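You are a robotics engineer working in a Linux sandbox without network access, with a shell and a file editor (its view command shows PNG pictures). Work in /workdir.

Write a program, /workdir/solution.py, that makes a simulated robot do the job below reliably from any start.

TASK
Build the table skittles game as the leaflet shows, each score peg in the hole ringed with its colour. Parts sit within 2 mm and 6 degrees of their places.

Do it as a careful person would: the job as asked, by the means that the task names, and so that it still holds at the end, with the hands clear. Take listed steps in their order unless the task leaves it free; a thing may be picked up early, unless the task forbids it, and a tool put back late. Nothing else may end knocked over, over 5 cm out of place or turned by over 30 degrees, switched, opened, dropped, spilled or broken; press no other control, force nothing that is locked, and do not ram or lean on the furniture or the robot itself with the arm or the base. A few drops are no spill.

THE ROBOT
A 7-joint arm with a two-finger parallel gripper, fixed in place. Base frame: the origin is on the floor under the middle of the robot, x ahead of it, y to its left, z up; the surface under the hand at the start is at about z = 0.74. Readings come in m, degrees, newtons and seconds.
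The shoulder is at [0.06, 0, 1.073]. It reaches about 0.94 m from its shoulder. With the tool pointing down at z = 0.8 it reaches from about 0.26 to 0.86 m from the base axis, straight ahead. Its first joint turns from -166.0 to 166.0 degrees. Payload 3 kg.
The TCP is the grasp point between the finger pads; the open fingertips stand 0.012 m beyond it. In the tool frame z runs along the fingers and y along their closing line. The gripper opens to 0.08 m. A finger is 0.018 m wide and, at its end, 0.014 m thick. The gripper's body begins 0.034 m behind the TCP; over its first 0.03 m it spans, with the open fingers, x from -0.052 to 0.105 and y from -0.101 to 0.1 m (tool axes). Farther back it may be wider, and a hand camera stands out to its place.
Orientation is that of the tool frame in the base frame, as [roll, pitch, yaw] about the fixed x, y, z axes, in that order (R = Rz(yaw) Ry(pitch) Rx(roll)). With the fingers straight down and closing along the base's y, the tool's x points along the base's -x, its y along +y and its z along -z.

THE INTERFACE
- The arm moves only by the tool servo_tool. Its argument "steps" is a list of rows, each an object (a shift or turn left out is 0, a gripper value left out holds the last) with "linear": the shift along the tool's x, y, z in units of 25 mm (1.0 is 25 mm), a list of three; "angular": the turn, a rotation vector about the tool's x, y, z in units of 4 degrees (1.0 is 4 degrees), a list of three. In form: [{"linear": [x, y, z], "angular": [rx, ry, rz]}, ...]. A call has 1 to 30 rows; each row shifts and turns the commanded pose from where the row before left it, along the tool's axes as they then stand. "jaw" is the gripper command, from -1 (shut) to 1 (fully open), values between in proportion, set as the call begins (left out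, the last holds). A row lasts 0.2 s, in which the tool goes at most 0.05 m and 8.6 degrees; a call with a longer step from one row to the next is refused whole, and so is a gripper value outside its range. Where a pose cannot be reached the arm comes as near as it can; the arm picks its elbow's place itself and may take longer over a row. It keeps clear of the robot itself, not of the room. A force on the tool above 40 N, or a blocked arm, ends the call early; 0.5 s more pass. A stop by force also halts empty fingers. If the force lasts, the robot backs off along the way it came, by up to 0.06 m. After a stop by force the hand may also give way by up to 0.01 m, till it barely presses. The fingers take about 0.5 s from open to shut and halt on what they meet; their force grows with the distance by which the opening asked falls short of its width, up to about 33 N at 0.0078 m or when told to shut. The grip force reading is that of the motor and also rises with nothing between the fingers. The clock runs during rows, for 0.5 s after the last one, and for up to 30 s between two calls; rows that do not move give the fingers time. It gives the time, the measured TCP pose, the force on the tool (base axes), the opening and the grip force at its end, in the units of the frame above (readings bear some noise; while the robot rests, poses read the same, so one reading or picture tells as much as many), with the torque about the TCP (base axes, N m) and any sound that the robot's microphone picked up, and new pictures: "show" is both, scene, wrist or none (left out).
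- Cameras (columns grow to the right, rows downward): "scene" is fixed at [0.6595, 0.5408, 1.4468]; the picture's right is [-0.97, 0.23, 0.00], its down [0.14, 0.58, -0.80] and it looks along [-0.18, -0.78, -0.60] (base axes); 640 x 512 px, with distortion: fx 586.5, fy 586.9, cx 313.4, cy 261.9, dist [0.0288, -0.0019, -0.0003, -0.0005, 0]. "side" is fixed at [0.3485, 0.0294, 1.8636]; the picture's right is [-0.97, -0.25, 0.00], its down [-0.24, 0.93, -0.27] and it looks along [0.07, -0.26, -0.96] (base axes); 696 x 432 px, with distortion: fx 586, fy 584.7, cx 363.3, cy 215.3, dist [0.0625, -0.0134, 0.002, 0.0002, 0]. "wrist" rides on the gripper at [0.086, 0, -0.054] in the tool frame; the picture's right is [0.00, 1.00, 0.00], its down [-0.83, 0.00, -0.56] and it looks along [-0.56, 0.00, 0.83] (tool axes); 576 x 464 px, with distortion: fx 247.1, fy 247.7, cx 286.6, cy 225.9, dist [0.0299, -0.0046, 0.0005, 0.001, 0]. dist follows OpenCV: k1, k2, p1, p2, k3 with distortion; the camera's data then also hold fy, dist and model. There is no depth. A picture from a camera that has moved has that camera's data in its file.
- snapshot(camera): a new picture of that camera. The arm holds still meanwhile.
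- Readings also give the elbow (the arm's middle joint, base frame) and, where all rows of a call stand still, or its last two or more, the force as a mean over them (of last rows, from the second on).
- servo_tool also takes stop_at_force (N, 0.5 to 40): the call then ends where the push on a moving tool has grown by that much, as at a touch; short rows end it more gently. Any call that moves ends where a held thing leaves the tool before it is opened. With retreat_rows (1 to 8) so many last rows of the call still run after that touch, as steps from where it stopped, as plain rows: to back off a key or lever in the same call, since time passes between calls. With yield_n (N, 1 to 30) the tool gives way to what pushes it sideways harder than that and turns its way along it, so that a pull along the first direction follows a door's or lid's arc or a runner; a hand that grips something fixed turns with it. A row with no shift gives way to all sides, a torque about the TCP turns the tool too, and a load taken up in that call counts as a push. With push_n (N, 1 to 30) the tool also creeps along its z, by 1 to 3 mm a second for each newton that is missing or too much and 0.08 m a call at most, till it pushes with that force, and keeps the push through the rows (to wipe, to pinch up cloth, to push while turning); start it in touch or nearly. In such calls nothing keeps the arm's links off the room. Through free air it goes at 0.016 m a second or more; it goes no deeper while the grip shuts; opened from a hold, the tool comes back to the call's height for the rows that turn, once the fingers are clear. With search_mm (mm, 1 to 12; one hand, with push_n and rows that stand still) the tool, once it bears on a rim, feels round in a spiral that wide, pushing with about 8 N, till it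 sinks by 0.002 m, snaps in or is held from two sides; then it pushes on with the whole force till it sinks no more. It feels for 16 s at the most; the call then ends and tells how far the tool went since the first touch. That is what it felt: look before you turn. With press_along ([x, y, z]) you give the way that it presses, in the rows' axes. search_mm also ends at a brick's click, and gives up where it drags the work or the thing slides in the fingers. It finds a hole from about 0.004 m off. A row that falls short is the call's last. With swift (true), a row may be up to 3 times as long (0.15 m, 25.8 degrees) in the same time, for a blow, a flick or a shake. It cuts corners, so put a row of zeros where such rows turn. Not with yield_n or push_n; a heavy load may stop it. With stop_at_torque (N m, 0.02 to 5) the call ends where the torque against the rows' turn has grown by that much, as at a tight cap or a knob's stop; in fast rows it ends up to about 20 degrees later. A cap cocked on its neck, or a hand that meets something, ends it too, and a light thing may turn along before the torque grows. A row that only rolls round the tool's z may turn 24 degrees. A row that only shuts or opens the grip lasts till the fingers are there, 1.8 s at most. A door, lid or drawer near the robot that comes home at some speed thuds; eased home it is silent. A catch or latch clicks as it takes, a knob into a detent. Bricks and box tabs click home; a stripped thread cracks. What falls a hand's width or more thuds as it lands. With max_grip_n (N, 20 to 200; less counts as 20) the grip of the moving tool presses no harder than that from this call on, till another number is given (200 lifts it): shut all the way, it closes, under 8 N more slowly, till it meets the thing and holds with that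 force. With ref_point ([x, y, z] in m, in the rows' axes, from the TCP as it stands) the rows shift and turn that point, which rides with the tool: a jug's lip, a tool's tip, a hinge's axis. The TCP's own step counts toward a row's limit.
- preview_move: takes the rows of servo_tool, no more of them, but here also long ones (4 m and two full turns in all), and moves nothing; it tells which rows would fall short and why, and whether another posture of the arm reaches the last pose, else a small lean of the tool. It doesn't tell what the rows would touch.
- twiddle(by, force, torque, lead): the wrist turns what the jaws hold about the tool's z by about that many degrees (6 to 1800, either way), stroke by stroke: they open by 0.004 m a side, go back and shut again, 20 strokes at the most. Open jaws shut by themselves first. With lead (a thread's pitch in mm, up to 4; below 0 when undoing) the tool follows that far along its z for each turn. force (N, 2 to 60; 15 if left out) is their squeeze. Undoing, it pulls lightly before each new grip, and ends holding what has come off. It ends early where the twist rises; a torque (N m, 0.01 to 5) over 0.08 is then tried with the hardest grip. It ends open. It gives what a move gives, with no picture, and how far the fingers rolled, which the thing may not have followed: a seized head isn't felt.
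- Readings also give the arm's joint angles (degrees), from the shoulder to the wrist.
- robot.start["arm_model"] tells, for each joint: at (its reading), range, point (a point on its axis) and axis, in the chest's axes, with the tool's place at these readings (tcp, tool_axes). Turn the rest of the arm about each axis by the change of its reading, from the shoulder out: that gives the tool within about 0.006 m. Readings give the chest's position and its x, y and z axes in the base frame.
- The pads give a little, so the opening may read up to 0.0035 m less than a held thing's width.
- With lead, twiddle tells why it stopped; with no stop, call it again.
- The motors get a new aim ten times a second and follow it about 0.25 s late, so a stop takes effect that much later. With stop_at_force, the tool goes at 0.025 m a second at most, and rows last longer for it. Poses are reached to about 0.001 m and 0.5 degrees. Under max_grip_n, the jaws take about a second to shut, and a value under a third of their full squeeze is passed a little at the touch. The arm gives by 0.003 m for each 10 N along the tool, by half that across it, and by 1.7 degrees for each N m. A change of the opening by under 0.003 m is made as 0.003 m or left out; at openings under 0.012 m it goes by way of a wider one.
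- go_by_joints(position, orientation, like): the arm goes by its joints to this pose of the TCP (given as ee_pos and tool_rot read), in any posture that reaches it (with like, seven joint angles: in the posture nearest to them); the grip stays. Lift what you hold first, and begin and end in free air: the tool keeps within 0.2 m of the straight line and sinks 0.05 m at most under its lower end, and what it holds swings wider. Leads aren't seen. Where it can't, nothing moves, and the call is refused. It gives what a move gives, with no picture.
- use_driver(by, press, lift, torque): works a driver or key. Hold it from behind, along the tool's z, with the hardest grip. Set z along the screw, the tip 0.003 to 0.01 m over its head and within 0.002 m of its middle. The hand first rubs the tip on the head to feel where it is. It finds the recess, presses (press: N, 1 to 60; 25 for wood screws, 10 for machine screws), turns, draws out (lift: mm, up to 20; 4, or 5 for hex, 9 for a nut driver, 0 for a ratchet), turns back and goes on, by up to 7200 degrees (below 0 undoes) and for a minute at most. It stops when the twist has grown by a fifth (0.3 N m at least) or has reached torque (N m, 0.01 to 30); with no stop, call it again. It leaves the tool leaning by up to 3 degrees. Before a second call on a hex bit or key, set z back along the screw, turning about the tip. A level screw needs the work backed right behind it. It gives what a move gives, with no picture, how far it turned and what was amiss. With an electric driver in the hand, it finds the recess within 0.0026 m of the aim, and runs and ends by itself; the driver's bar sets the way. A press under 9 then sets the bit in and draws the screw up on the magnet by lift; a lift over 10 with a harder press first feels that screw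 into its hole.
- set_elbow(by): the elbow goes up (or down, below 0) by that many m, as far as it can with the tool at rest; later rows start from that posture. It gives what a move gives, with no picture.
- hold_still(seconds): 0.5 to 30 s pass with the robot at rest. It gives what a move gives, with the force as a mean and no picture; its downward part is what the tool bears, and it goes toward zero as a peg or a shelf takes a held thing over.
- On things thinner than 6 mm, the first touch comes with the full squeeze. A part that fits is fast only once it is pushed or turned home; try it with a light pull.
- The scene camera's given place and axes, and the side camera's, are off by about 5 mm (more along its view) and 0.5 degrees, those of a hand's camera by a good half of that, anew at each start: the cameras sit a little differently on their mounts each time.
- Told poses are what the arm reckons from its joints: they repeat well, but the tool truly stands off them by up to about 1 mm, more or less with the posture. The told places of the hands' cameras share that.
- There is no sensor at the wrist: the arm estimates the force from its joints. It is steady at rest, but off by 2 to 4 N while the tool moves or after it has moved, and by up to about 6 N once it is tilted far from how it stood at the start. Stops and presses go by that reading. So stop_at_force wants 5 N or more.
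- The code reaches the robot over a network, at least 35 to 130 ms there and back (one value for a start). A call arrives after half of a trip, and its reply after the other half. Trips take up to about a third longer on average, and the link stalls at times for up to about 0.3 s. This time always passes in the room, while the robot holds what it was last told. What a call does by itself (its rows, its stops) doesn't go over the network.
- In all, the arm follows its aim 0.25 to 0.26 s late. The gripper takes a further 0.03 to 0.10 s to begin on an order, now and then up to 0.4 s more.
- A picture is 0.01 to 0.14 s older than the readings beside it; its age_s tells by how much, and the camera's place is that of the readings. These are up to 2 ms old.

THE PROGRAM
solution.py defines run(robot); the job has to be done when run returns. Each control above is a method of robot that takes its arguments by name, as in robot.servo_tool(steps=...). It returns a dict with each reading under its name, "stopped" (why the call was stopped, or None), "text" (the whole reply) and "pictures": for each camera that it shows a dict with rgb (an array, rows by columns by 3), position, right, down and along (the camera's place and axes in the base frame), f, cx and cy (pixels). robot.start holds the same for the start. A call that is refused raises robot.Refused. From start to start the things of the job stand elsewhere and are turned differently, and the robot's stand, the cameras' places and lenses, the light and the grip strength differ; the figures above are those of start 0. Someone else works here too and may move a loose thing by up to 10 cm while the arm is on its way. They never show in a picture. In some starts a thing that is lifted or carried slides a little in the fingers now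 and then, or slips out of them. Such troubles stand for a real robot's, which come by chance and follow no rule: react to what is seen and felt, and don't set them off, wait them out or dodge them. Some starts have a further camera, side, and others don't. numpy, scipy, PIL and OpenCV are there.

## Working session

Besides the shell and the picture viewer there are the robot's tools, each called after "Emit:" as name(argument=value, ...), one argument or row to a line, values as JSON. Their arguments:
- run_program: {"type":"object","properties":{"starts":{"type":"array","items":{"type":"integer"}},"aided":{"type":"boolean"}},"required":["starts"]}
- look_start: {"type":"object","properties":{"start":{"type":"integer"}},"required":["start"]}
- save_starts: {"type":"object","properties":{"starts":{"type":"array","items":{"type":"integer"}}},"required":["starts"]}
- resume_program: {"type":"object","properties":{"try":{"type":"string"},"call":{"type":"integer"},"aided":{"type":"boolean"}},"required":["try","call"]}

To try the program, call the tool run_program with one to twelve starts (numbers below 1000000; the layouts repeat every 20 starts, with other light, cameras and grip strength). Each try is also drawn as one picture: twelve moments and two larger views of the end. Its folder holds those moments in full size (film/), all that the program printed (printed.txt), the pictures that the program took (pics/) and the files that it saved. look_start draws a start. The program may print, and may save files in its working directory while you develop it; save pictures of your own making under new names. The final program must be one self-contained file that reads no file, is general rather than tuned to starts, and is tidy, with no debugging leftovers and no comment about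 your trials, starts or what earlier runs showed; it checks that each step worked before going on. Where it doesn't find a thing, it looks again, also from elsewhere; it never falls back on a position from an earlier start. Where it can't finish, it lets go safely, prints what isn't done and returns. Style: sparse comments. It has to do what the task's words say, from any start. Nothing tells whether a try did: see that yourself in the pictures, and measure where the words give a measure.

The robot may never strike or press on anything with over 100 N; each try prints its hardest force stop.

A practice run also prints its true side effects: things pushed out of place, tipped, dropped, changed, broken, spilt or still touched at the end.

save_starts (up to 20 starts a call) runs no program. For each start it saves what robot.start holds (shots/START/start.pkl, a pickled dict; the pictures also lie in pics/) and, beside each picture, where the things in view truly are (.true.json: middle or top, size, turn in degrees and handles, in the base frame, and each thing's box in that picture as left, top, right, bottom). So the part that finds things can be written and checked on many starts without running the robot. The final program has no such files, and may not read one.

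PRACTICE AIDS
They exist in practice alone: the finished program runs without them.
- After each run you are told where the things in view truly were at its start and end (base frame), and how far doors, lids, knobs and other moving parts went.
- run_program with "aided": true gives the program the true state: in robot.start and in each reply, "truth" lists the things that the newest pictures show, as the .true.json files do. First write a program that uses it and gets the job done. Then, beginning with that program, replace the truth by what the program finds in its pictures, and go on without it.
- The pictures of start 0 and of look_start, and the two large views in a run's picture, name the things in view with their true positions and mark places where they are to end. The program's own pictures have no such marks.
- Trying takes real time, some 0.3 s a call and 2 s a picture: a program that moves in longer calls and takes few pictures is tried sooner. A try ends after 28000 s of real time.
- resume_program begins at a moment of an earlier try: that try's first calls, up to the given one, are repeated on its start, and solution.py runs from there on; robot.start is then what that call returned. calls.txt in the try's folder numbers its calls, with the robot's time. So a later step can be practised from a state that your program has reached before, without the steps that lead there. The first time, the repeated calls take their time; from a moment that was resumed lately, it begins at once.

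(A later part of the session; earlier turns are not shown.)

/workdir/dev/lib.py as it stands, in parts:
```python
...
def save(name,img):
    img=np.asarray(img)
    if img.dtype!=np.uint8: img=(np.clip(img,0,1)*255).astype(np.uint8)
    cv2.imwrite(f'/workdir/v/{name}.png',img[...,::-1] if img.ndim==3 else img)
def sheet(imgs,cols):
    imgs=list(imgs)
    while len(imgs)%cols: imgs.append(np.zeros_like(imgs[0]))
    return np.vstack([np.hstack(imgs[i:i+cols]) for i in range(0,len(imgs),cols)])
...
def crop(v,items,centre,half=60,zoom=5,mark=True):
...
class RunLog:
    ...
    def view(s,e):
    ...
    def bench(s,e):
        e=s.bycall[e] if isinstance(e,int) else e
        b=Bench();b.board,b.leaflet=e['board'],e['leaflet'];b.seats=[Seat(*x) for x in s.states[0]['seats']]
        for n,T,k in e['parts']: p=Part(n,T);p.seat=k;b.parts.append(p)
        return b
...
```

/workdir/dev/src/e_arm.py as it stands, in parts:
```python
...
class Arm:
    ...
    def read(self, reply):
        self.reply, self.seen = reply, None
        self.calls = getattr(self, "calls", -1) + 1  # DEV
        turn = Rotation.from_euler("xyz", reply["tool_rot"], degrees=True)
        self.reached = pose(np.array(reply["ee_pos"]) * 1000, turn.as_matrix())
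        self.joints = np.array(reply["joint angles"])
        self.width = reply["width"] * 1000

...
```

```bash
cd /workdir; cat dev/src/d_parts.py; cat dev/lib.py dev/show.py dev/t_plan.py dev/t_why.py dev/t_pic.py
```

```text
# ---------------------------------------------------------------- finding the parts

class Part:
    def __init__(self, name, T):
        self.name, self.pose = name, T
        _, self.shape, self.tint, self.rests = KINDS[name]
        self.met = self.quality = 0.0  # the share of its edges that a fit found; that times its colour's cover
        self.seat = None  # the number of its seat, once it is there
        self.inspected = False  # whether it has been seen from close by where it now is
        self.doubts = 0  # how often a picture from above has not shown it there
        self.failed = []  # tool poses from which it could not be taken

    @property
    def middle(self):
        return apply(self.pose, self.shape.middle)

    @property
    def skin(self):
        return apply(self.pose, self.shape.skin)

    @property
    def tilt(self):
        """How far it is tipped from standing as it does in the game."""
        return min(angle((self.pose @ S)[:3, 2], Z) for S in self.shape.symmetries[:4])

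    @property
    def is_tricky(self):
        """Whether pictures from afar tell too little to take it by."""
        return self.name == "post" or self.tilt > 0.5 or self.quality < 0.45

    def gap(self, other):
        return cKDTree(self.skin).query(other.skin)[0].min()

    def apart(self, T):
        """How far its surface would move on going to the pose T."""
        points = self.shape.middle * [[0], [2]] if self.shape.round else self.shape.hulls[0]
        return min(norm(apply(T @ S, points) - apply(self.pose, points), axis=1).max()
                   for S in self.shape.symmetries[:4])

    def overlaps(self, other):
        core = (self.shape.skin - self.shape.middle) * 0.8 + self.shape.middle
        inside = other.shape.depth(apply(inv(other.pose) @ self.pose, core)) > 0
        return inside.mean() > 0.1 or norm(self.middle - other.middle) < 8

    def masks(self, views, others):
        return [v.clear_of(self.middle, [(p.shape, p.pose) for p in others if p is not self])
                for v in views]

    def cover(self, view, mask):
        """How much of the part's place shows its colour, and how much of that place is in view."""
        core = self.shape.skin[::3]
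        core = core - unit((core - self.shape.middle) * [1, 1, 0.5]) * 2
        uv = view.pixels(apply(self.pose, core))
        seen = view.at(mask, uv) > 0
        return view.at(view.likeness(self.tint), uv)[seen].sum() / 255 / max(seen.sum(), 1), seen.mean()

    def covers(self, views, others):
        """The cover in each view that has most of the part's place in sight."""
        return [cover for cover, seen in map(self.cover, views, self.masks(views, others)) if seen > 0.6]

    def is_there(self, views, others):
        """Whether the views show the part at its pose."""
        found = Part(self.name, self.pose)
        found.refit(views, (2, 2, 1, 2, 2, 2), (4, 3, 2, 1.5), [p for p in others if p is not self])
        NOTE.append("%s(%.1f q%.2f m%.2f)" % (self.name[:2], self.apart(found.pose), found.quality, found.met))  # DEV
        return found.met > 0.2 and self.apart(found.pose) < 4

    def best_views(self, views, count):
        """Near views that show the part from differing sides."""
        views = [v for v in views if (v.at(v.free, v.pixels(self.skin[::7])) > 0).mean() > 0.6]
        worth = np.array([1 / norm(v.eye - self.middle) for v in views])
        rays = np.array([unit(v.eye - self.middle) for v in views])
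        chosen = []
        for _ in range(min(count, len(views))):
            k = worth.argmax()
            chosen.append(views[k])
            worth *= 0.5 + 0.5 * ramp(norm(rays - rays[k], axis=1), 0, 0.6)
            worth[k] = 0
        return chosen

    def refit(self, views, sigma, reaches, others=(), axes=None):
        """Fits the pose to the views; sigma is the prior spread along and about the axes."""
        T, masks = self.pose, self.masks(views, others)
        axes = pose(self.middle) if axes is None else axes
        free, back = np.flatnonzero(sigma), inv(axes) @ T

        def moved(x):
            return axes @ motion(np.bincount(free, x, 6)) @ back

        x, met, count = fit(self.shape, views, lambda x, v: v.inverse @ moved(x),
                            np.array(sigma)[free], reaches, masks, self.tint)
        self.pose = moved(x)
        cover = np.array([self.cover(v, m)[0] for v, m in zip(views, masks)])
        self.quality = (met * cover) @ count / max(count.sum(), 40)
        self.met = met @ count / max(count.sum(), 1)
        return self.quality

    def converge(self, views, others, board):
        """Fits a roughly known pose, starting afresh from poses nearby while the fit is poor."""
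        views, first = self.best_views(views, 5), self.pose
        middle = self.middle
        starts = [(0, 0, 0), (0, 0, 30), (0, 0, -30)] + [(*bearing(t)[:2] * 7, 0) for t in range(0, 360, 60)]
        best = -1, first
        for k, (dx, dy, yaw) in enumerate(starts):
            turn = spin(Z, yaw * 20 / np.ptp(self.shape.skin[:, 0]) if self.tint == "rail" else yaw)
            lift = ground(middle + [dx, dy, 0], board) - ground(middle, board)
            self.pose = shift(dx, dy, lift) @ about(middle, turn) @ first
            self.refit(views, (5, 5, 2.5, 4, 4, 5), (5, 3, 2), others)
            best = max(best, (self.quality, self.pose), key=lambda b: b[0])
            if best[0] > 0.55 or (k == 2 and best[0] < 0.12):
                break
        self.quality, self.pose = best

    def refine(self, views, others):
        if self.name == "post":
            self.find_grooves(views, others)
        self.refit(views, (3, 3, 2, 4, 4, 4), (3, 2, 1.5), others)
        self.settle()

    def settle(self, slack=2.0):
        """Puts the part exactly into the resting pose that it is near, if there is one."""
        if self.shape.round:
            facing = spin(Z, heading(self.pose[:3, 2]) + 90)
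            self.pose = pose(self.pose[:3, 3]) @ facing @ spin(X, self.tilt)
            turn = facing @ spin(X, min(self.rests, key=lambda t: abs(t - self.tilt)))
        else:
            up = max(np.vstack([self.pose[:3, :3].T, -self.pose[:3, :3].T]), key=lambda a: a[2])
            turn = swing(up, Z) @ pose((0, 0, 0), self.pose[:3, :3])
        T = resting(self.shape, *self.middle[:2], 0, turn)
        lift = self.middle[2] - apply(T, self.shape.middle)[2]
        if self.apart(shift(z=lift) @ T) < slack:
            level = min((0, MAT_TOP, BOARD_TOP), key=lambda z: abs(z - lift))
            self.pose = shift(z=level if abs(level - lift) < slack else lift) @ T

    def find_grooves(self, views, others=()):
        """Turns a post's pose to put its grooves where they show."""
        contrast, weight = np.zeros((2, len(GROOVE_PROBES)))
        for view, mask in zip(views, self.masks(views, others)):
            light = np.log(view.rgb[..., :2].mean(-1) + 0.03)
            for k, (points, normal) in enumerate(GROOVE_PROBES):
                points = apply(self.pose, points)
                facing = unit(view.eye - points[0, 0]) @ self.pose[:3, :3] @ normal
                uv = view.pixels(points)
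                if facing > 0.25 and view.at(mask, uv).all():
                    mouth, *beside = np.median(view.at(light, uv), axis=1)
                    w = (facing * 250 / norm(view.eye - self.middle)) ** 2
                    contrast[k] += w * min(abs(mouth - np.array(beside)).min(), 0.5)
                    weight[k] += w
        sign = (contrast - 0.2 * weight) / np.maximum(weight, 0.6)
        scores = [sign @ [POST.depth(apply(inv(T), points[0, 0] - normal)) < 0
                          for points, normal in GROOVE_PROBES] for T in POST_TURNS]
        self.pose = self.pose @ POST_TURNS[np.argmax(scores)]
        self.sure = np.diff(np.sort(scores))[-1]  # DEV


POST_TURNS = [about(POST.middle, spin(X, flip) @ spin(Z, yaw))
              for flip in (0, 180) for yaw in (0, 90, 180, 270)]


def groove_probes():
    """Places on a post where a groove may open, each with two places beside it and its normal."""
    patches = [([(11, 0, z) for z in (3, 4.5, 6)], X), ([(11, 0, z) for z in (42, 43.5, 45)], X),
               ([(11, 0, z) for z in (18, 24, 30)], X),
               ([(x, 0, 48) for x in (7.5, 8, 8.5)], Z), ([(x, 0, 0) for x in (7.5, 8, 8.5)], -Z)]
    return [(apply(T, np.array(line) + Y * np.array([0, -7.6, 7.6])[:, None, None]), T[:3, :3] @ normal)
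            for T in POST_TURNS[:4] for line, normal in patches]


GROOVE_PROBES = groove_probes()


def spot_leaflet(views):
    """The pose of the leaflet's sheet from its lower edge, or None if it is not near the mat."""
    total, weight = 0, 0
    x, y = np.meshgrid(np.arange(-450, 450, 3.0), np.arange(128, 420, 3.0))
    for view in views:
        uv = view.pixels(np.stack([x, y, np.full_like(x, 3)], -1))
        total = total + view.at(view.likeness("paper") * view.free, uv) / 255
        weight = weight + view.at(view.free, uv)
    paper = np.float32(total / np.maximum(weight, 1))
    grid = np.stack([*np.meshgrid(*[np.arange(-240, 241, 3.0)] * 2), np.zeros((161, 161))], -1)
    best = 0.15, None
    for yaw in range(-30, 31):
        u, v, _ = np.moveaxis(apply(spin(Z, -yaw), grid), -1, 0)
        inside = (abs(u) < LEAFLET[1][0]) & (v > 0) & (v < 15)
        beside = (abs(u) < LEAFLET[1][0] + 25) & (abs(v) < 15) & ~inside
        score = cv2.filter2D(paper, -1, np.float32(inside / inside.sum() - beside / beside.sum()),
                             borderType=cv2.BORDER_CONSTANT)
        k = np.unravel_index(score.argmax(), score.shape)
        if score[k] > best[0]:
            best = score[k], shift(x[k], y[k]) @ spin(Z, yaw) @ LEAFLET_LEAN
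    spot_leaflet.score = best[0]  # DEV
    return best[1]


def evidence(views, points):
    """For each material, how well all views agree on it at each height over a grid of points."""
    total = np.zeros((len(LAYERS), *points.shape[:2], 8), np.float32)
    for view in views:
        planes = [view.likeness(tint) * view.free for tint in TINTS] + [view.free * 255]
        planes = np.dstack(planes[:4]), np.dstack(planes[4:])
        for k, z in enumerate(LAYERS):
            layer = np.float32(points + Z * z)
            uv = view.pixels(layer)
            nearness = 1 / (((layer - np.float32(view.eye)) ** 2).sum(-1, keepdims=True) / 9e4 + 0.5)
            for half, image in enumerate(planes):
                total[k, ..., 4 * half:4 * half + 4] += sample(image, uv, cv2.BORDER_CONSTANT) * nearness
    share = ramp(total[..., :7] / (total[..., 7:] + 10), 0.3, 0.85) * ramp(total[..., 7:], 100, 300)
    return {tint: np.ascontiguousarray(share[..., k]) for k, tint in enumerate(TINTS)}


GRID, LAYER = 3.0, 4.5
LAYERS = np.arange(LAYER / 2, 104, LAYER)


def likely_poses(shape, tilt, points, level, volume):
    """Where a shape resting at this tilt best fills the evidence, with none of it beside."""
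    length = np.ptp(shape.skin, axis=0).max()
    half = int(length / 2 / GRID + 4)
    ticks = np.arange(-half, half + 1) * GRID
    grid = np.stack(np.meshgrid(LAYERS[:16], ticks, ticks, indexing="ij")[::-1], -1)
    areas = []
    for base in np.unique(level):
        layers = volume[int(base / LAYER):]
        filled = np.nonzero((level == base) & (layers.max(0) > 0.3))
        if len(filled[0]):
            areas.append((base, layers, tuple(slice(max(v.min() - half, 0), v.max() + half + 1) for v in filled)))
    best, yaws = np.zeros((2, *level.shape), np.float32)
    span = (360 if tilt else 1) if shape.round else 90 if shape is POST and not tilt else 180
    for yaw in np.arange(0, span, 4 if length > 100 else 15):
        depth = shape.depth(apply(inv(resting(shape, 0, 0, 0, spin(Z, yaw) @ spin(X, tilt))), grid))
        inside = depth > 0.5
        beside = (depth < -3.5) & (depth > -9) & inside.any((1, 2))[:, None, None]
        kernel = np.float32(inside / inside.sum() - beside / beside.sum())
        for base, layers, box in areas:
            score = sum(cv2.filter2D(layer[box], -1, k, borderType=cv2.BORDER_CONSTANT)
                        for layer, k in zip(layers, kernel) if k.any()) * (level[box] == base)
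            yaws[box][score > best[box]] = yaw
            best[box] = np.maximum(best[box], score)
    peaks = sorted(zip(*np.nonzero((best == ndimage.maximum_filter(best, 7)) & (best > 0.15))),
                   key=lambda p: -best[p])
    return [resting(shape, *points[p][:2], level[p], spin(Z, yaws[p]) @ spin(X, tilt)) for p in peaks]


def detect(views, wanted, low, high, bench, known):
    """Finds up to the wanted number of each kind between low and high, apart from those known."""
    x, y = np.meshgrid(np.arange(low[0], high[0], GRID), np.arange(low[1], high[1], GRID))
    points = np.stack([x, y, np.zeros_like(x)], -1)
    volumes, level = evidence(views, points), ground(points, bench.board)
    room = np.all([box_distance(points, *box) > 3 for box in SIDE_BOARDS], axis=0)
    if bench.leaflet is not None:
        room &= box_distance(apply(inv(bench.leaflet), points), (-215, -5, -20), (215, 400, 400)) > 0
    found = list(known)
    for name, count in wanted.items():
        _, shape, tint, rests = KINDS[name]
        choice = []
        for tilt in rests:
            parts = [Part(name, T) for T in likely_poses(shape, tilt, points, level, volumes[tint] * room)]
            choice += [p for p in parts if not any(map(p.overlaps, found))][:count + 3]
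        for part in choice:
            part.converge(views, found, bench.board)
        for part in sorted(choice, key=lambda p: -p.quality):
            if count and part.quality > 0.15 and not any(map(part.overlaps, found)):
                found.append(part)
                count -= 1
        detect.log = getattr(detect, "log", [])[-200:] + choice  # DEV
    for part in found[len(known):]:
        part.refine(part.best_views(views, 7), found)
    return found[len(known):]

import glob,pickle,json,sys,time
for f in sorted(glob.glob('/workdir/dev/src/[a-y]_*.py')): exec(compile(open(f).read(),f,'exec'))
np.set_printoptions(suppress=True,precision=2,linewidth=180)
def load_survey(n):
    d=pickle.load(open(f'/workdir/surv/{n}.pkl','rb'))
    d['views']=[View(*v) for v in d['views']]
    L=read_lighting(d['views'],np.eye(4))
    for v in d['views']: v.lighting=L
    return d
def save(name,img):
    img=np.asarray(img)
    if img.dtype!=np.uint8: img=(np.clip(img,0,1)*255).astype(np.uint8)
    cv2.imwrite(f'/workdir/v/{name}.png',img[...,::-1] if img.ndim==3 else img)
def sheet(imgs,cols):
    imgs=list(imgs)
    while len(imgs)%cols: imgs.append(np.zeros_like(imgs[0]))
    return np.vstack([np.hstack(imgs[i:i+cols]) for i in range(0,len(imgs),cols)])
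KIND={'corner post':'post','long rail':'long rail','short rail':'short rail','small skittle':'skittle','king skittle':'king'}
def truth(n,frame):
    out=[]
    for f in sorted(glob.glob(f'/workdir/shots/{n%20}/pics/*.true.json')):
        for t in json.load(open(f))['things']:
            if t['name'] not in KIND: continue
            c=apply(inv(frame),np.array(t['centre'])*1000)
            if any(norm(c-o['c'])<2 for o in out): continue
            out.append(dict(kind=KIND[t['name']],c=c,yaw=t['yaw']-heading(frame[:3,0]),tilt=t['tilt']))
    return out
def crop(v,items,centre,half=60,zoom=5,mark=True):
    c=v.pixels(np.array(centre,float));M=np.array([[zoom,0,(half-c[0])*zoom],[0,zoom,(half-c[1])*zoom]],float)
    im=cv2.warpAffine((v.rgb*255).astype(np.uint8),M,(2*half*zoom,)*2,flags=cv2.INTER_CUBIC)
    if mark:
      for S,T in items:
        p,a,r=S.outline(apply(inv(T),v.eye))
        for u,k in zip(v.pixels(apply(T,p))@M[:,:2].T+M[:,2],r):
            if abs(u).max()<5000: cv2.circle(im,(int(u[0]*8),int(u[1]*8)),10,(0,255,0) if k else (0,255,255),-1,cv2.LINE_AA,3)
    return im
def recal(d):
    vs=d['views']
    x,met,count=fit(BOARD,vs,lambda x,v:inv(v.camera@motion(x[6:]))@motion(x[:6]),[1,1,.5,.05,.05,1,1,1,1,.3,.3,.5],(3,2,1.5,1.5))
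    B,M=motion(x[:6]),motion(x[6:]);d['frame']=d['frame']@B;d['mount']=d['mount']@M
    d['views']=[v.corrected(B,M) for v in vs]
    return d
class RunLog:
    def __init__(s,run):
        s.dir=glob.glob(f'/workdir/runs/{run}*' if '_' not in run else f'/workdir/runs/{run}')[0];d=pickle.load(open(s.dir+'/log.pkl','rb'));s.log,s.states,s.start=d['log'],d['states'],d['start']
        s.files=sorted(glob.glob(s.dir+'/pics/*_wrist.png'),key=lambda f:int(f.split('/')[-1].split('_')[0]))
        s.bycall={e['call']:e for e in s.log}
    def view(s,e):
        e=s.bycall[e] if isinstance(e,int) else e
        import os
        ix=s.dir+'/index.pkl';rd=lambda f:np.ascontiguousarray(cv2.imread(f)[...,::-1])
        if not hasattr(s,'index'):
            if not os.path.exists(ix): pickle.dump({zlib.crc32(rd(f).tobytes()):f for f in s.files},open(ix,'wb'))
            s.index=pickle.load(open(ix,'rb'))
        rgb=rd(s.index[e['key']])
        tool=inv(e['frame'])@e['reached'];return View(dict(e['meta'],rgb=rgb),tool@e['mount'],tool,e['width'],e['lighting'])
    def bench(s,e):
        e=s.bycall[e] if isinstance(e,int) else e
        b=Bench();b.board,b.leaflet=e['board'],e['leaflet'];b.seats=[Seat(*x) for x in s.states[0]['seats']]
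        for n,T,k in e['parts']: p=Part(n,T);p.seat=k;b.parts.append(p)
        return b
    def arm(s):
        a=Arm.__new__(Arm);a.chain=Chain(s.start);a.frame=s.states[-1]['frame'];a.mount=s.states[-1]['mount'];return a
import sys,re,glob
# compact view of a run's prints: ordinary tokens are dropped
F=float
for r in sys.argv[1:]:
    for d in sorted(glob.glob(f'/workdir/runs/{r}*')):
        print('==',d.split('/')[-1]);prev=[]
        for l in open(d+'/printed.txt'):
            l=l.rstrip().replace('-'*1100,'')
            if not l: continue
            l=re.sub(r'np\.float\d+\(([^)]*)\)',lambda m:m.group(1)[:4],l).replace('array','')
            l=re.sub(r' b\(([-\d.]+) ([-\d.]+) ([-\d.]+)\|([\d.]+) (\d+)\)',lambda m:m.group(0) if max(abs(F(m.group(1))),abs(F(m.group(2))))>1.2 or F(m.group(4))<.6 and int(m.group(5))>19 else '',l)
            l=re.sub(r' h\(([-\d.]+) ([-\d.]+) ([-\d.]+) q([\d.]+)/([\d.]+)\)',lambda m:m.group(0) if max(abs(F(m.group(k))) for k in (1,2,3))>1.1 or F(m.group(4))<.2 else '',l)
            l=re.sub(r' [a-z][a-z]\(([\d.]+) q([\d.]+) m([\d.]+)\)',lambda m:m.group(0) if F(m.group(1))>2.6 or F(m.group(3))<.45 else '',l)
            l=re.sub(r' aim\(([\d.]+) q([\d.]+)\)',lambda m:m.group(0) if F(m.group(1))>1.8 or F(m.group(2))<.3 else '',l)
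            l=re.sub(r' t\[([-\d. ]+)\]',lambda m:m.group(0) if max(abs(F(x)) for x in m.group(1).split())>1.5 else '',l)
            l=re.sub(r' RESYNC\[([-\d. ]+)\]',lambda m:m.group(0) if max(abs(F(x)) for x in m.group(1).split())>6 else '',l)
            l=re.sub(r'( \d\.\d)+ +end\[([-\d. ]+)\]',lambda m:'' if abs(F(m.group(2).split()[2]))<1.3 else m.group(1)+' end[%s]'%m.group(2),l)
            l=re.sub(r' w[\d.]+','',l);l=re.sub(r' F-?\d+','',l);l=re.sub(r' +',' ',l);l=l.replace(' sure 0.00','').replace('. ',' ').replace('.]',']').replace('[ ','[')
            l=l.replace(' [stopped in row 3: it sank and bears again, or is held from t]','').replace('; the commanded pose is now the measured one','')
            if re.fullmatch(r'\d+ \d+s [a-z ]+\[[-\d ]+\] p0 L\d ?',l): continue
            m=re.fullmatch(r' inspect [a-z ]+\[[-\d ]+\] t[\d.]+ q([\d.]+) moved ([\d.]+)( sure ([\d.]+))?',l)
            if m and F(m.group(1))>.4 and F(m.group(2))<1.5 and (not m.group(4) or F(m.group(4))>.3): continue
            if l.startswith((' spot',' found [] {}',' cal')) or l.strip()=='audit': continue
            if l in prev[-2:]: continue
            prev.append(l);print(l[:300])
exec(open('/workdir/dev/lib.py').read())
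class FakeArm(Arm):
    def __init__(s,w): s.chain=Chain(w['start']);s.frame=w['frame'];s.mount=w['mount']
def world(n):
    w=pickle.load(open(f'/workdir/surv/w{n}.pkl','rb'));b=Bench();b.leaflet=w['leaflet'];b.parts=[Part(*p) for p in w['parts']]
    b.seats=list_seats(['blue peg','red peg'])
    for p in b.parts: p.settle()
    return FakeArm(w),b
def desc(arm,st): 
    l,y=lean_and_yaw(st.tool);return 'L%d o%d c%.0f'%(norm(l),st.opening,st.cost)
if __name__=='__main__':
  for n in map(int,sys.argv[1:]):
    arm,b=world(n);t0=time.time();worst=0
    for k,seat in enumerate(b.seats):
        for tr in range(5):
            pl=[p for p in b.loose() if p.name==seat.name];t1=time.time()
            move=best_move(arm,b,pl,seat);worst=max(worst,time.time()-t1)
            if not move: print(n,k,seat.name,'NO PLAN',[(p.middle.round(),round(p.tilt)) for p in pl]);pl[0].seat=k;pl[0].pose=seat.pose;break
            p=move.part;end=best_move.end
            if move.seat is None or move.cost>9 or move.grip.pitch: print(n,k,seat.name,p.middle.round(),'t%d'%p.tilt,'p%d'%move.grip.pitch,move.grip.pose[:3,3].round(),'|',desc(arm,move.start),'|',desc(arm,end),'%s t%d'%(end.part_pose[:2,3].round(),Part(p.name,end.part_pose).tilt) if move.seat is None else 'SEAT')
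            p.pose=end.part_pose
            if move.seat is seat: p.seat=k;break
            p.settle()
    print(n,'%.0fs worst %.0f'%(time.time()-t0,worst),flush=True)
import sys
src=open('/workdir/dev/t_plan.py').read().split("if __name__")[0];exec(src)
def plot(arm,b,name='a',extra=()):
    im=np.full((640,1300,3),255,np.uint8);P=lambda p:np.round(np.c_[p[:,0]+650,330-p[:,1]]).astype(np.int32)
    for T,lo,hi in b.fixtures()+[(np.eye(4),*MAT),(np.eye(4),*TABLE)]: cv2.polylines(im,[cv2.convexHull(P(apply(T,corners(lo,hi))))],True,(120,120,120))
    for p in b.parts: cv2.fillPoly(im,[cv2.convexHull(P(p.skin))],(200,100,0) if p.tilt>1 else (0,0,200))
    for r in (300,500,700,800): cv2.circle(im,tuple(map(int,P(arm.shoulder[None])[0])),r,(0,200,0))
    return im
def why(arm,b,p):
    pl=Planner(arm,b,p);print(p.name,p.middle,p.pose[:3,:3].round(2).tolist(),'covered',pl.is_covered(p.pose),'dist',norm((p.middle-arm.shoulder)[:2]))
    ways=[(g,p.pose@S) for g in GRIPS[p.name] for S in p.shape.symmetries]
    tools=np.array([T@g.pose for g,T in ways]);c=pl.reach_costs(tools,ways[0][0].width)
    lean=np.degrees(np.arccos(np.clip(-tools[:,2,2],-1,1)))
    print('options',len(c),'lean ok',((lean<62)&(abs(tools[:,2,1])<.22)).sum(),'finite',np.isfinite(c).sum())
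    rows=[]
    for k in np.flatnonzero(np.isfinite(c)):
        st=pl.stance(c[k],ways[k][1],tools[k],ways[k][0].width)
        if st: rows.append((st.cost,ways[k][0].pitch,ways[k][0].pose[:3,3].round(),lean[k].round(),st.opening))
    for r in sorted(rows,key=lambda r:r[0])[:6]: print('  ',r)
    print('  stances',len(rows))
if __name__=='__main__':
    ims=[]
    for n,pos in ((1,(-429,35)),(15,(-439,119)),(19,(-448,65))):
        arm,b=world(n);ims.append(plot(arm,b)[:, :800]);p=min(b.parts,key=lambda p:norm(p.middle[:2]-pos));print(n,arm.shoulder);why(arm,b,p)
    save('a',cv2.resize(sheet(ims,2),None,fx=.8,fy=.8,interpolation=cv2.INTER_AREA))
exec(open('/workdir/dev/lib.py').read())
# args: run:call,call,...   held part drawn at its hold
ims=[]
for a in sys.argv[1:]:
    r,calls=a.split(':');R=RunLog(r)
    for c in map(int,calls.split(',')):
        e=R.bycall[c];v=R.view(e);T=v.tool@e['hold'];S=KINDS[e['parts'][e['held']][0]].shape
        big=e['parts'][e['held']][0].endswith('rail')
        im=crop(v,[(S,T)],apply(T,S.middle),*( (180,1) if big else (60,3)));cv2.putText(im,r[-2:]+':'+str(c),(3,15),0,.5,(255,255,0));ims.append(im)
save('a',sheet(ims,4))
```

```bash
cd /workdir; ls runs | tail -30; python3 dev/show.py 017_start34 017_start38 | cut -c1-330
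```

```text
009_start14
009_start15
009_start16
009_start17
009_start18
009_start19
010_start0
011_start0
012_start0
013_start0
014_start0
015_start20
016_start22
016_start23
016_start24
016_start25
016_start26
016_start28
017_start21
017_start27
017_start29
017_start30
017_start32
017_start34
017_start35
017_start36
017_start37
017_start38
017_start39
017_start46
== 017_start34
 found [('post', ([-316., 179., 11]), 90, 0.68), ('skittle', ([171., 170., 9]), 94, 0.67)] {}
0 179s post [-244 76 33] p0 L0 0.7 end[0.3 0.7 9.4] SEARCH[0.1 0.3 0.2]
2 256s post [-445 3 24] p0 L0 0.7 end[-0.1 0.8 10.3] SEARCH[0.6 -0 0.1]
 inspect post [-316 179 11] t90.0 q0.80 moved 0.2 sure 0.25
3 328s post [-316 179 11] p112 L22 down0.1
 inspect post [261 -65 20] t90.0 q0.75 moved 0.7 sure 0.18
3 390s post [261 -65 20] p45 L44 down0.2
16 935s skittle [171 170 9] p90 L3 down0.4
 REFUSED
 posture [-48 27 54 124 -165 -7 -207] [11 8 0 139 106 24 -132] [-48 28 54 124 -165 -7 -207]
 TRAVEL None [-4.14 7.58 2.82 7.87 4.34 33.48] [-47.3 27.3 52.8 123.4 -164.8 -7.6 -207.4] [11.47 7.67 0 139.35 105.59 23.93 -132.11]
Trouble: the arm did not get where it was sent.
 REFUSED
 posture [14 22 -9 113 -153 -26 -135] [9 38 0 87 7 99 -172] [14 22 -9 113 -154 -26 -134]
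 TRAVEL None [-9.19 -4.69 9.71 -49.93 49.64 -99.87] [11.4 25.6 -4.2 106.6 -163.1 -32.8 -112.9] [9.4 37.9 0 87.28 6.71 99.39 -172.23]
Trouble: the arm did not get where it was sent.
 REFUSED
 posture [16 23 -8 110 -165 -28 -131] [1 28 0 105 31 83 -148] [16 23 -8 110 -165 -28 -131]
 TRAVEL None [-11.09 1.79 12.31 -62.85 35.57 -150.35] [11.4 25.6 -4.1 106.7 -163.3 -33 -118.1] [0.91 28.3 0 104.95 30.77 82.77 -148.17]
Trouble: the arm did not get where it was sent.
 REFUSED
 posture [8 25 -1 107 -163 -33 -125] [-1 19 0 121 49 65 -137] [8 25 -1 107 -163 -33 -125]
 TRAVEL None [-9.41 7.64 12.33 52.4 -12.17 144.8 ] [4.7 25.8 2.1 107.1 -162.3 -32.9 -132.7] [-0.8 19.11 0 121.16 48.56 65.13 -137.3 ]
Trouble: the arm did not get where it was sent.
16 991s skittle [360 -79 18] p45 L48 RESYNC[-3.5 7 2.5 7.8 3.9 34 ] RESYNC[-10.2 -5.4 9.1 -61.5 50.4 -106.8] RESYNC[-12.6 1.2 12.6 77.2 -31.2 158.6] RESYNC[-10 7.4 11.8 55.3 -15.5 149.5]
 posture [75 14 -52 130 -157 -30 -34] [92 29 0 90 3 75 11] [93 29 -0 90 3 75 11]
 found [('skittle', ([382., -69., 18]), 94, 0.59)] {}
16 1174s skittle [382 -69 18] p45 L48 down0.1
The game is built.
time 1372.6
== 017_start38
 found [('post', ([-257., 159., 11]), 90, 0.74), ('skittle', ([455., -1., 9]), 94, 0.74)] {}
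 inspect post [-257 160 11] t90.0 q0.77 moved 0.6 sure 0.28
3 295s post [-257 160 11] p90 L0 down-0.4
 inspect post [-460 -110 11] t90.0 q0.77 moved 0.2 sure 0.30
3 349s post [-460 -110 11] p45 L45 down-0.6
4 442s long rail [-307 29 23] p0 L0 0.8 end[0.4 0.8 20.3] SEARCH[-0.1 0.5 1.1]
8 582s king [74 -182 46] p25 L25
 TRAVEL stopped in row 13: the held thing left the tool [0.3 0.64 -0.1 0.24 -0.22 -0.09] [-7.6 -16.8 -5.7 163.9 -2.8 32.9 1.6] [-12.78 -16.61 0 163.64 0.61 33.19 -0.9 ]
Trouble: stopped in row 13: the held thing left the tool.
15 813s skittle [219 -146 40] p25 L25 0.7 end[0.7 0.1 2.4] [stopped in row 13: the held thing left the tool; the command]
 found [('skittle', ([168., -134., 18]), 94, 0.67)] {}
15 965s skittle [455 -1 9] p90 L3 down0.1
 REFUSED
 posture [-123 26 74 138 -165 -5 -207] [-41 -2 0 152 103 29 -136] [-123 26 74 138 -165 -5 -208]
 TRAVEL None [-3.37 10.29 2.1 10.52 4.48 41.37] [-122.2 25.2 73.2 138.3 -164.6 -4.8 -207.3] [-41.27 -2.41 0 152.33 102.84 28.71 -136.31]
Trouble: the arm did not get where it was sent.
 REFUSED
 posture [-122 25 73 138 -165 -5 -207] [-41 -2 0 152 103 29 -136] [-122 25 73 138 -165 -5 -207]
 TRAVEL None [-4.57 11.39 3.3 10.57 4.84 40.76] [-121.2 24.6 72.7 138.1 -164.5 -5.1 -207.2] [-41.27 -2.41 0 152.33 102.84 28.71 -136.31]
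Trouble: the arm did not get where it was sent.
 REFUSED
 posture [-46 15 3 123 -165 -28 -122] [-40 26 0 107 4 92 -176] [-46 15 3 123 -165 -28 -122]
 TRAVEL None [-9.73 -6.34 10.75 -44.33 46.67 -95.84] [-38.8 17.5 -4.5 120.1 -163.6 -32.5 -113.2] [-39.7 25.89 0 107.35 3.79 91.8 -176.2 ]
Trouble: the arm did not get where it was sent.
 REFUSED
 posture [-38 17 -5 120 -164 -32 -112] [-40 26 0 107 4 92 -176] [-38 17 -5 120 -164 -32 -112]
 TRAVEL None [-9.77 -7.96 13.21 -43.31 46.85 -94.03] [-37.7 17.6 -5.3 120.2 -163.9 -32.5 -110.6] [-39.7 25.89 0 107.35 3.79 91.8 -176.2 ]
Trouble: the arm did not get where it was sent.
15 1020s skittle [359 -66 18] p45 L48 RESYNC[-2.8 9.6 1.5 10.2 4.1 41.6] RESYNC[-4 10.8 2.7 10.2 4.5 41 ] RESYNC[-10.9 -6.6 9 -52.4 47.4 -102.3] RESYNC[-10.2 -7.5 11.5 -44.1 47 -94.8]
 posture [94 19 -133 164 -144 -26 19] [59 24 0 102 18 54 83] [60 24 -1 102 18 54 83]
 found [('skittle', ([368., -61., 18]), 94, 0.74)] {}
15 1208s skittle [368 -60 18] p35 L58 down0.4
 TRAVEL stopped in row 8: the held thing left the tool [67.48 -32.01 22.8 8.83 -3.63 -31.56] [-32.8 -3.2 2.9 155.8 11 40.7 18.1] [-38.35 5.43 0 144.39 20.94 43.77 34.72]
Trouble: stopped in row 8: the held thing left the tool.
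16 1304s skittle [168 -134 18] p112 L18 [stopped in row 8: the held thing left the tool; the commande]
 found [('skittle', ([259., -106., 18]), 94, 0.75)] {}
16 1421s skittle [259 -106 18] p55 L38 down0.5
16 1456s skittle [380 -80 40] p0 L0 SLID(0.0 4.9 5.0 q0.15/0.42) MAT SLID(0.2 13.0 -1.3 q0.08/0.85)
The game is built.
time 1634.4
```

```bash
cd /workdir; ls runs/017_start34 | head; grep -n -i "go_by\|refus" runs/017_start34/calls.txt | cut -c1-400 | tail -12; python3 dev/show.py 017_start29 017_start32 | cut -c1-330
```

```text
calls.txt
film
film.png
log.pkl
pics
printed.txt
solution.py
474:474 970.3 s go_by_joints
479:479 982.2 s go_by_joints
482:482 989.8 s go_by_joints
518:518 1067.6 s go_by_joints
527:527 1080.7 s go_by_joints
561:561 1147.3 s go_by_joints
566:566 1159.3 s go_by_joints
586:586 1210.1 s go_by_joints
594:594 1228.2 s go_by_joints
614:614 1263.9 s go_by_joints
628:628 1289.5 s go_by_joints
670:670 1371.3 s go_by_joints
== 017_start29
 found [('short rail', ([-306., -66., 26]), 2, 0.72), ('short rail', ([-416., -33., 4]), 90, 0.78), ('post', ([-436., 76., 11]), 90, 0.74)] {}
 shifted short rail [-415.82 -33.11 4 ] [-416.01 -33.49 5.43] 3.896250565289595 0.754343833719154
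Trouble: something is in the way of the post.
Trouble: the post could not be set down.
2 235s post [-248 -10 33] p0 L0 down18.6 down18.4 down18.4
 found [('post', ([200., -51., 33]), 0, 0.76)] {}
3 458s post [-436 77 11] p112 L21 h(0.5 -0.0 -0.2 q0.17/0.32) down-0.7
 inspect post [-258 73 20] t90.0 q0.79 moved 2.8 sure 0.40
 REFUSED
 posture [-1 28 17 141 -72 -33 14] [36 10 0 141 107 28 -139] [-1 27 17 141 -73 -33 14]
3 511s post [-258 73 20] p45 L45 down0.5
 TRAVEL stopped in row 4: the held thing left the tool [-92.83 -174.46 8.73 2.26 -1.62 91.19] [104.6 32.9 -19.1 109.1 19 39.2 -60 ] [68.53 28.7 0 111.75 0.23 39.79 -156.65]
Trouble: stopped in row 4: the held thing left the tool.
6 692s short rail [-306 -67 26] p0 L2 [stopped in row 4: the held thing left the tool; the commande]
 shifted short rail [-416.01 -33.49 5.43] [-416.26 -32.58 4 ] 4.12167742493322 0.8150680016424507
 found [('short rail', ([-301., -66., 28]), 5, 0.72)] {}
6 806s short rail [-301 -66 29] p0 L5 SLID(-0.9 12.9 0.5 q0.28/0.76) MAT SLID(-1.0 13.4 0.4 q0.19/0.72)
Trouble: no short rail can be taken.
11 1474s skittle [384 15 40] p0 L0 1.1 end[-0.8 0.3 2.8] MAT
Not in place: short rail
time 1819.7
== 017_start32
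 found [('post', ([-231., 158., 11]), 90, 0.75), ('skittle', ([454., 101., 9]), 94, 0.75), ('skittle', ([493., 49., 9]), 94, 0.7)] {}
3 295s post [-231 159 11] p90 L0 down-0.1
 inspect post [-220 85 20] t90.0 q0.79 moved 0.4 sure 0.30
3 353s post [-220 85 20] p45 L45 down0.2
3 414s post [-221 85 33] p0 L0 0.3 end[0.6 0.2 9.5] SEARCH[0.1 0.4 0.2]
 TRAVEL stopped in row 4: the held thing left the tool [23.83 374.21 15.9 -0.08 0.13 -89.85] [-9.7 19 2.6 131.3 -1.6 29.9 -50.8] [-51.13 6.36 0 148.14 0.09 25.47 -6.28]
Trouble: stopped in row 4: the held thing left the tool.
7 554s short rail [-270 -24 26] p0 L0 [stopped in row 4: the held thing left the tool; the commande]
 found [('short rail', ([-269., -14., 23]), 90, 0.41)] {}
 inspect short rail [-270 -14 24] t76.0 q0.37 moved 4.9
 shifted short rail [-269.87 -13.53 23.6 ] [-270.06 -14.3 24.25] 4.2322054910095765 0.4526691349389716
Trouble: no short rail can be taken.
 inspect short rail [-270 -15 25] t61.2 q0.45 moved 2.5
 inspect short rail [-270 -16 26] t53.1 q0.47 moved 3.2
 shifted short rail [-269.82 -15.9 26.49] [-269.81 -17.54 28.88] 5.874225278228285 0.709165573089578
Trouble: no short rail can be taken.
14 1214s skittle [175 -157 40] p25 L25
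15 1282s skittle [494 49 9] p90 L3 t[-0.2 -0.6 -1.6] down-1.2
 inspect skittle [358 -65 18] t93.8 q0.75 moved 2.0
15 1334s skittle [358 -65 18] p45 L48 down0.4
16 1428s skittle [455 101 9] p90 L3 SLID(-0.1 -0.2 4.4 q0.12/0.47) MAT SLID(0.2 -0.6 4.7 q0.20/0.43) down0.5
 TRAVEL stopped in row 5: the held thing left the tool [-0.19 -34.26 54.37 -1.26 91.28 33.59] [-68.4 8.9 -4.2 145.7 -92.2 41.2 -35 ] [-91.12 29.49 0 101.64 9.83 93.03 -169.64]
Trouble: stopped in row 5: the held thing left the tool.
16 1486s skittle [361 -65 18] p45 L48 [stopped in row 5: the held thing left the tool; the commande]
 shifted short rail [-269.96 -17.54 28.8 ] [-269.39 -14.79 24.96] 11.306160230288615 0.4543795210605727
 found [('skittle', ([348., -64., 40]), 0, 0.65)] {}
Not in place: short rail
time 1743.8
```

```bash
cd /workdir; cat > dev/t_raw.py <<'E'
exec(open('/workdir/dev/lib.py').read())
# args: run:call,call [zoom centre x,y,z half]; draws loose+seated parts
r,calls=sys.argv[1].split(':');R=RunLog(r);c0=np.array(list(map(float,sys.argv[2].split(','))));half=int(sys.argv[3]);z=int(sys.argv[4]);mark=len(sys.argv)>5
ims=[]
for c in map(int,calls.split(',')):
    e=R.bycall[c];v=R.view(e);b=R.bench(e)
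    im=crop(v,[(p.shape,p.pose) for p in b.parts if norm(p.middle-c0)<60],c0,half,z,mark);cv2.putText(im,str(c),(3,15),0,.5,(255,255,0));ims.append(im)
save('a',sheet(ims,3))
E
cat > dev/t_calls.py <<'E'
exec(open('/workdir/dev/lib.py').read())
R=RunLog(sys.argv[1]);a,b=int(sys.argv[2]),int(sys.argv[3])
T={int(l.split()[0]):l.split()[1] for l in open(R.dir+'/calls.txt') if l[0].isdigit()}
print(' | '.join('%d %ss %s %s%s'%(e['call'],T.get(e['call'],'?').split('.')[0],e['who'][1][:6],(inv(e['frame'])@e['reached'])[:3,3].round().astype(int).tolist(),'H' if e['held'] is not None else '') for e in R.log if a<=float(T.get(e['call'],0))<=b).replace(', ',','))
E
python3 dev/t_calls.py 017_start32 550 760; python3 dev/t_calls.py 017_start29 225 300
```

```text
269 554s step [-271,-23,114] | 278 570s survey [-381,-116,227] | 280 573s survey [-261,-117,227] | 282 576s survey [-120,-116,227] | 284 579s survey [50,-116,227] | 287 583s survey [219,-116,227] | 289 586s survey [340,-117,227] | 291 589s survey [449,-117,228] | 293 591s survey [540,-116,227] | 295 594s survey [545,55,206] | 297 597s survey [456,55,206] | 299 599s survey [344,55,205] | 301 602s survey [225,56,206] | 303 605s survey [55,55,205] | 305 608s survey [-116,57,206] | 307 611s survey [-255,56,206] | 309 613s survey [-374,56,206] | 311 622s audit [-39,-21,172] | 313 626s audit [14,-41,172] | 315 630s audit [43,7,172] | 317 635s audit [-3,44,172] | 319 648s inspec [-281,-38,123] | 321 653s inspec [-243,-12,123] | 324 660s inspec [-284,9,123] | 328 680s audit [-38,-20,172] | 330 684s audit [14,-41,173] | 332 689s audit [43,6,172] | 334 693s audit [-2,44,172] | 336 708s inspec [-282,-40,125] | 338 713s inspec [-243,-12,125] | 341 720s inspec [-285,9,125] | 345 740s audit [-38,-21,172] | 347 744s audit [13,-41,172] |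 349 749s audit [43,7,172] | 351 753s audit [-2,44,172]
107 226s step [105,80,108] | 111 234s step [-248,-10,110] | 118 246s find_h [-105,-80,133]H | 122 260s find_h [200,-51,133]H | 126 273s find_h [201,-50,134]H | 130 286s find_h [199,-50,134]H | 136 299s survey [-380,-114,225]
```

```bash
cd /workdir; python3 dev/t_raw.py 017_start32:269,319,321,324,278,280 -270,-15,24 190 1; cp v/a.png v/b.png; python3 dev/t_pic.py 017_start29:118,122,126 017_start21:0 2>/dev/null || python3 dev/t_pic.py 017_start29:118,122,126; python3 dev/show.py 017_start21 017_start39 | cut -c1-260
```

```text
== 017_start21
 found [('short rail', ([-428., 35., 19]), 6, 0.81)] {}
Trouble: something is in the way of the post.
Trouble: the post could not be set down.
0 131s post [-358 -55 33] p0 L0 0.7 end[-0 -0.1 14.7] SEARCH[1 -5.9 14.4] MAT h(0.0 0.0 0.0 q0.07/0.11) b(1.2 -5.0 1.1|0.92 302) h(0.1 0.0 0.0 q0.18/0.24) down14.9 h(0.1 0.1 0.1 q0.16/0.25) down14.5 h(0.1 0.1 0.1 q0.15/0.27) down14.4
 found [('post', ([360., -20., 33]), 0, 0.76)] {}
0 340s post [360 -20 33] p0 L0 0.2 end[-0.1 -0.2 8.9] SEARCH[0.4 -8.7 -0.3] b(1.0 -4.8 1.3|0.95 263)
1 423s post [-268 104 33] p12 L11
2 457s post [-341 26 33] p12 L12
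3 511s post [-353 122 33] p35 L34
 inspect short rail [-428 34 20] t10.2 q0.71 moved 2.2
7 677s short rail [-428 34 20] p35 L39 SLID(2.5 -1.8 -17.9 q0.30/0.50) MAT SLID(-0.1 7.8 4.2 q0.51/0.62) SLID(2.7 -3.5 -13.6 q0.56/0.73) down-4.6
Trouble: the short rail would not go in.
Trouble: the short rail could not be set down.
7 720s short rail [-380 -65 23] p0 L0 0.7 end[-0.2 1.2 17 ] SEARCH[0.8 -0.3 17.1] MAT SLID(0.2 0.8 17.1 q0.02/0.45) 0.3 end[0.5 -0.2 31 ] SEARCH[-0.7 0.1 16.2] MAT h(-0.0 -0.0 0.0 q0.01/0.13) h(-0.0 0.0 0.0 q0.07/0.15) 0.6 end[-1.3 -0.3 16.1] SEARCH[0.5 -0.2 1
 found [('short rail', ([-262., 70., 23]), 0, 0.79)] {}
7 996s short rail [-262 70 23] p0 L0 0.4 end[-0.6 0.1 3.2] SEARCH[2.5 -4.5 3.2] b(2.0 -1.3 -0.9|0.94 218)
The game is built.
time 1503.2
== 017_start39
 found [('post', ([-448., 65., 11]), 90, 0.62), ('post', ([-428., -56., 11]), 90, 0.54), ('skittle', ([348., 188., 9]), 94, 0.61)] {}
 inspect post [-428 -56 11] t90.0 q0.59 moved 0.8 sure 0.06
2 271s post [-428 -56 11] p90 L0 down-0.1
 inspect post [-460 -65 11] t90.0 q0.65 moved 57.7 sure 0.24
2 336s post [-460 -65 11] p90 L0 down0.2
2 394s post [-460 -63 11] p45 L45 down-0.0
3 519s post [-448 65 11] p112 L21 down0.5
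 inspect post [-360 86 20] t90.0 q0.61 moved 0.8 sure 0.29
3 577s post [-360 86 20] p78 L12 down-0.1
3 630s post [-341 85 20] p55 L35 aim(0.4 q0.20) down-0.2
3 683s post [-280 100 33] p0 L0 0.7 end[0.2 0.5 8.8] SEARCH[-0.3 -3.4 -0.3] b(1.1 -2.2 -0.9|0.98 217)
4 737s long rail [-270 -150 26] p0 L0 SLID(0.0 9.6 0.1 q0.20/0.40) MAT SLID(0.1 11.1 1.0 q0.29/0.71)
7 851s short rail [-270 -66 26] p0 L0 1.2 end[-0 0.3 28.4] SEARCH[0.6 0.2 18 ] MAT SLID(-0.5 -0.8 -18.3 q0.35/0.62) SLID(0.4 -0.1 5.6 q0.49/0.66) MAT 0.9 end[-0.1 -0.1 19.2] SEARCH[0.4 0.6 0 ]
 TRAVEL stopped in row 5: the held thing left the tool [132.66 21.34 -2.76 -6.38 3.33 65.4 ] [40.4 -1 6 143.2 1 44.5 -22.9] [62.36 3.33 0 139.5 -0.49 37.32 -71.29]
Trouble: stopped in row 5: the held thing left the tool.
10 991s skittle [442 -47 31] p0 L0 SLID(0.1 10.7 0.2 q0.13/0.65) MAT SLID(0.2 11.3 -0.2 q0.08/0.72) 0.3 end[0.4 0.1 2 ] MAT 0.2 end[-0.5 1.7 1.8] MAT 0.2 end[0.3 0.9 1.7] MAT [stopped in row 5: the held thing left the tool; the commande]
 found [('skittle', ([134., -93., 35]), 0, 0.21)] {}
 gone skittle [134.04 -92.7 34.79] 0.09935429937339689
 found [('skittle', ([136., -103., 17]), 90, 0.22)] {}
14 1321s skittle [201 -181 40] p12 L11
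15 1395s skittle [348 187 9] p90 L3 down-0.5
 REFUSED
 posture [-60 24 67 134 -165 -2 -207] [16 2 0 146 114 22 -137] [-60 24 67 134 -165 -2 -207]
 TRAVEL None [-2.82 7.57 0.98 7.43 4.14 31.45] [-58.8 23.8 66 133.9 -164.7 -2.7 -207.4] [15.8 1.98 0 146.39 114.17 22.24 -137.4 ]
Trouble: the arm did not get where it was sent.
 REFUSED
 posture [-58 23 66 134 -165 -3 -207] [16 2 0 146 114 22 -137] [-58 23 66 134 -165 -3 -207]
 TRAVEL None [-3.22 8.84 2.38 7.64 4.29 30.95] [-57.8 23.5 65.4 133.9 -164.7 -2.6 -207.4] [15.8 1.98 0 146.39 114.17 22.24 -137.4 ]
Trouble: the arm did not get where it was sent.
 REFUSED
 posture [24 18 -12 117 -165 -28 -123] [16 31 0 99 1 95 -179] [24 18 -12 117 -165 -28 -123]
 TRAVEL None [-8.3 -7.27 9.59 -49.69 44.36 -92.09] [27.8 21.4 -16.2 114.1 -163.9 -32.7 -115.5] [15.73 31.2 0 98.55 0.52 95.38 -179.43]
Trouble: the arm did not get where it was sent.
 REFUSED
 posture [28 21 -16 114 -164 -32 -115] [9 28 0 104 16 90 -163] [28 21 -16 114 -164 -32 -115]
 TRAVEL None [-10.98 -3.28 14.26 -56.51 39.97 -118.83] [28 21.3 -16.7 114.7 -162.6 -32.6 -113.2] [8.65 28.3 0 103.83 16.49 90.46 -162.67]
Trouble: the arm did not get where it was sent.
15 1448s skittle [360 -65 18] p45 L48 RESYNC[-1.1 7.3 0.9 7.6 3.7 32 ] RESYNC[-2.5 8.6 1.5 7.6 4.3 31 ] RESYNC[-9.5 -6.2 8.8 -56.8 44.6 -97.2] RESYNC[-11.7 -3.2 12.3 -58.6 39.1 -120.8]
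 posture [57 15 -54 136 -145 -26 -7] [100 37 0 81 16 62 83] [99 37 2 81 14 62 84]
 shifted skittle [135.87 -103.27 16.64] [132.4 -100.94 17.19] 4.638537438315627 0.3039555194780955
 found [('skittle', ([372., -66., 18]), 94, 0.64)] {}
 gone skittle [132.4 -100.94 17.19] 0.2428919806727117
 found [('skittle', ([133., -104., 18]), 94, 0.62)] {}
15 1631s skittle [372 -65 18] p35 L58 down0.1
 REFUSED
 posture [129 -38 -120 125 -165 -30 -208] [-2 16 0 128 57 71 -144] [129 -38 -120 125 -165 -30 -208]
 TRAVEL None [-42.56 62.23 56.07 21.84 4.61 82.02] [129.2 -38.4 -120.2 125.1 -164.8 -29.9 -207.6] [-1.68 16.41 0 128.4 56.51 70.82 -144.17]
Trouble: the arm did not get where it was sent.
 REFUSED
 posture [129 -38 -120 125 -165 -30 -208] [-2 16 0 128 57 71 -144] [129 -38 -120 125 -165 -30 -208]
 TRAVEL None [-44.17 61.97 56.64 21.5 4.85 81.71] [129.6 -38.4 -120.3 124.8 -164.8 -30.3 -207.8] [-1.68 16.41 0 128.4 56.51 70.82 -144.17]
Trouble: the arm did not get where it was sent.
 REFUSED
 posture [127 -33 -120 130 -153 -25 -192] [16 39 0 88 1 108 -179] [128 -32 -124 131 -148 -26 -198]
 TRAVEL None [-43.81 -59.12 51.02 -64.62 68.23 -129.22] [137.5 -31.8 -126.3 122.7 -164.5 -32.6 -159.2] [15.68 39.13 0 88.01 0.59 108.26 -179.42]
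Trouble: the arm did not get where it was sent.
 REFUSED
 posture [136 -34 -126 122 -165 -32 -166] [-2 16 0 128 57 71 -144] [136 -34 -126 122 -165 -32 -166]
 TRAVEL None [-39.45 54.42 52.79 26.75 2.61 113.6 ] [135.9 -35 -125.6 121.9 -164.8 -32.8 -173.5] [-1.68 16.41 0 128.4 56.51 70.82 -144.17]
Trouble: the arm did not get where it was sent.
16 1726s skittle [133 -104 18] p55 L38 RESYNC[-42.6 62.2 56.1 21.8 4.6 82 ] RESYNC[-43.1 62.5 57.3 21.8 4.6 82 ] RESYNC[-49.9 -63.9 55.1 -86.1 70.2 -135.7] RESYNC[-42.4 56.6 52.7 28.8 1.4 119.8]
 posture [103 -25 -100 166 -140 -1 -52] [99 34 0 84 12 70 49] [97 34 2 84 11 70 50]
 found [('skittle', ([285., -64., 18]), 94, 0.69)] {}
16 1901s skittle [285 -64 18] p45 L48 down0.2
Not in place: red peg, top
time 2003.9
```

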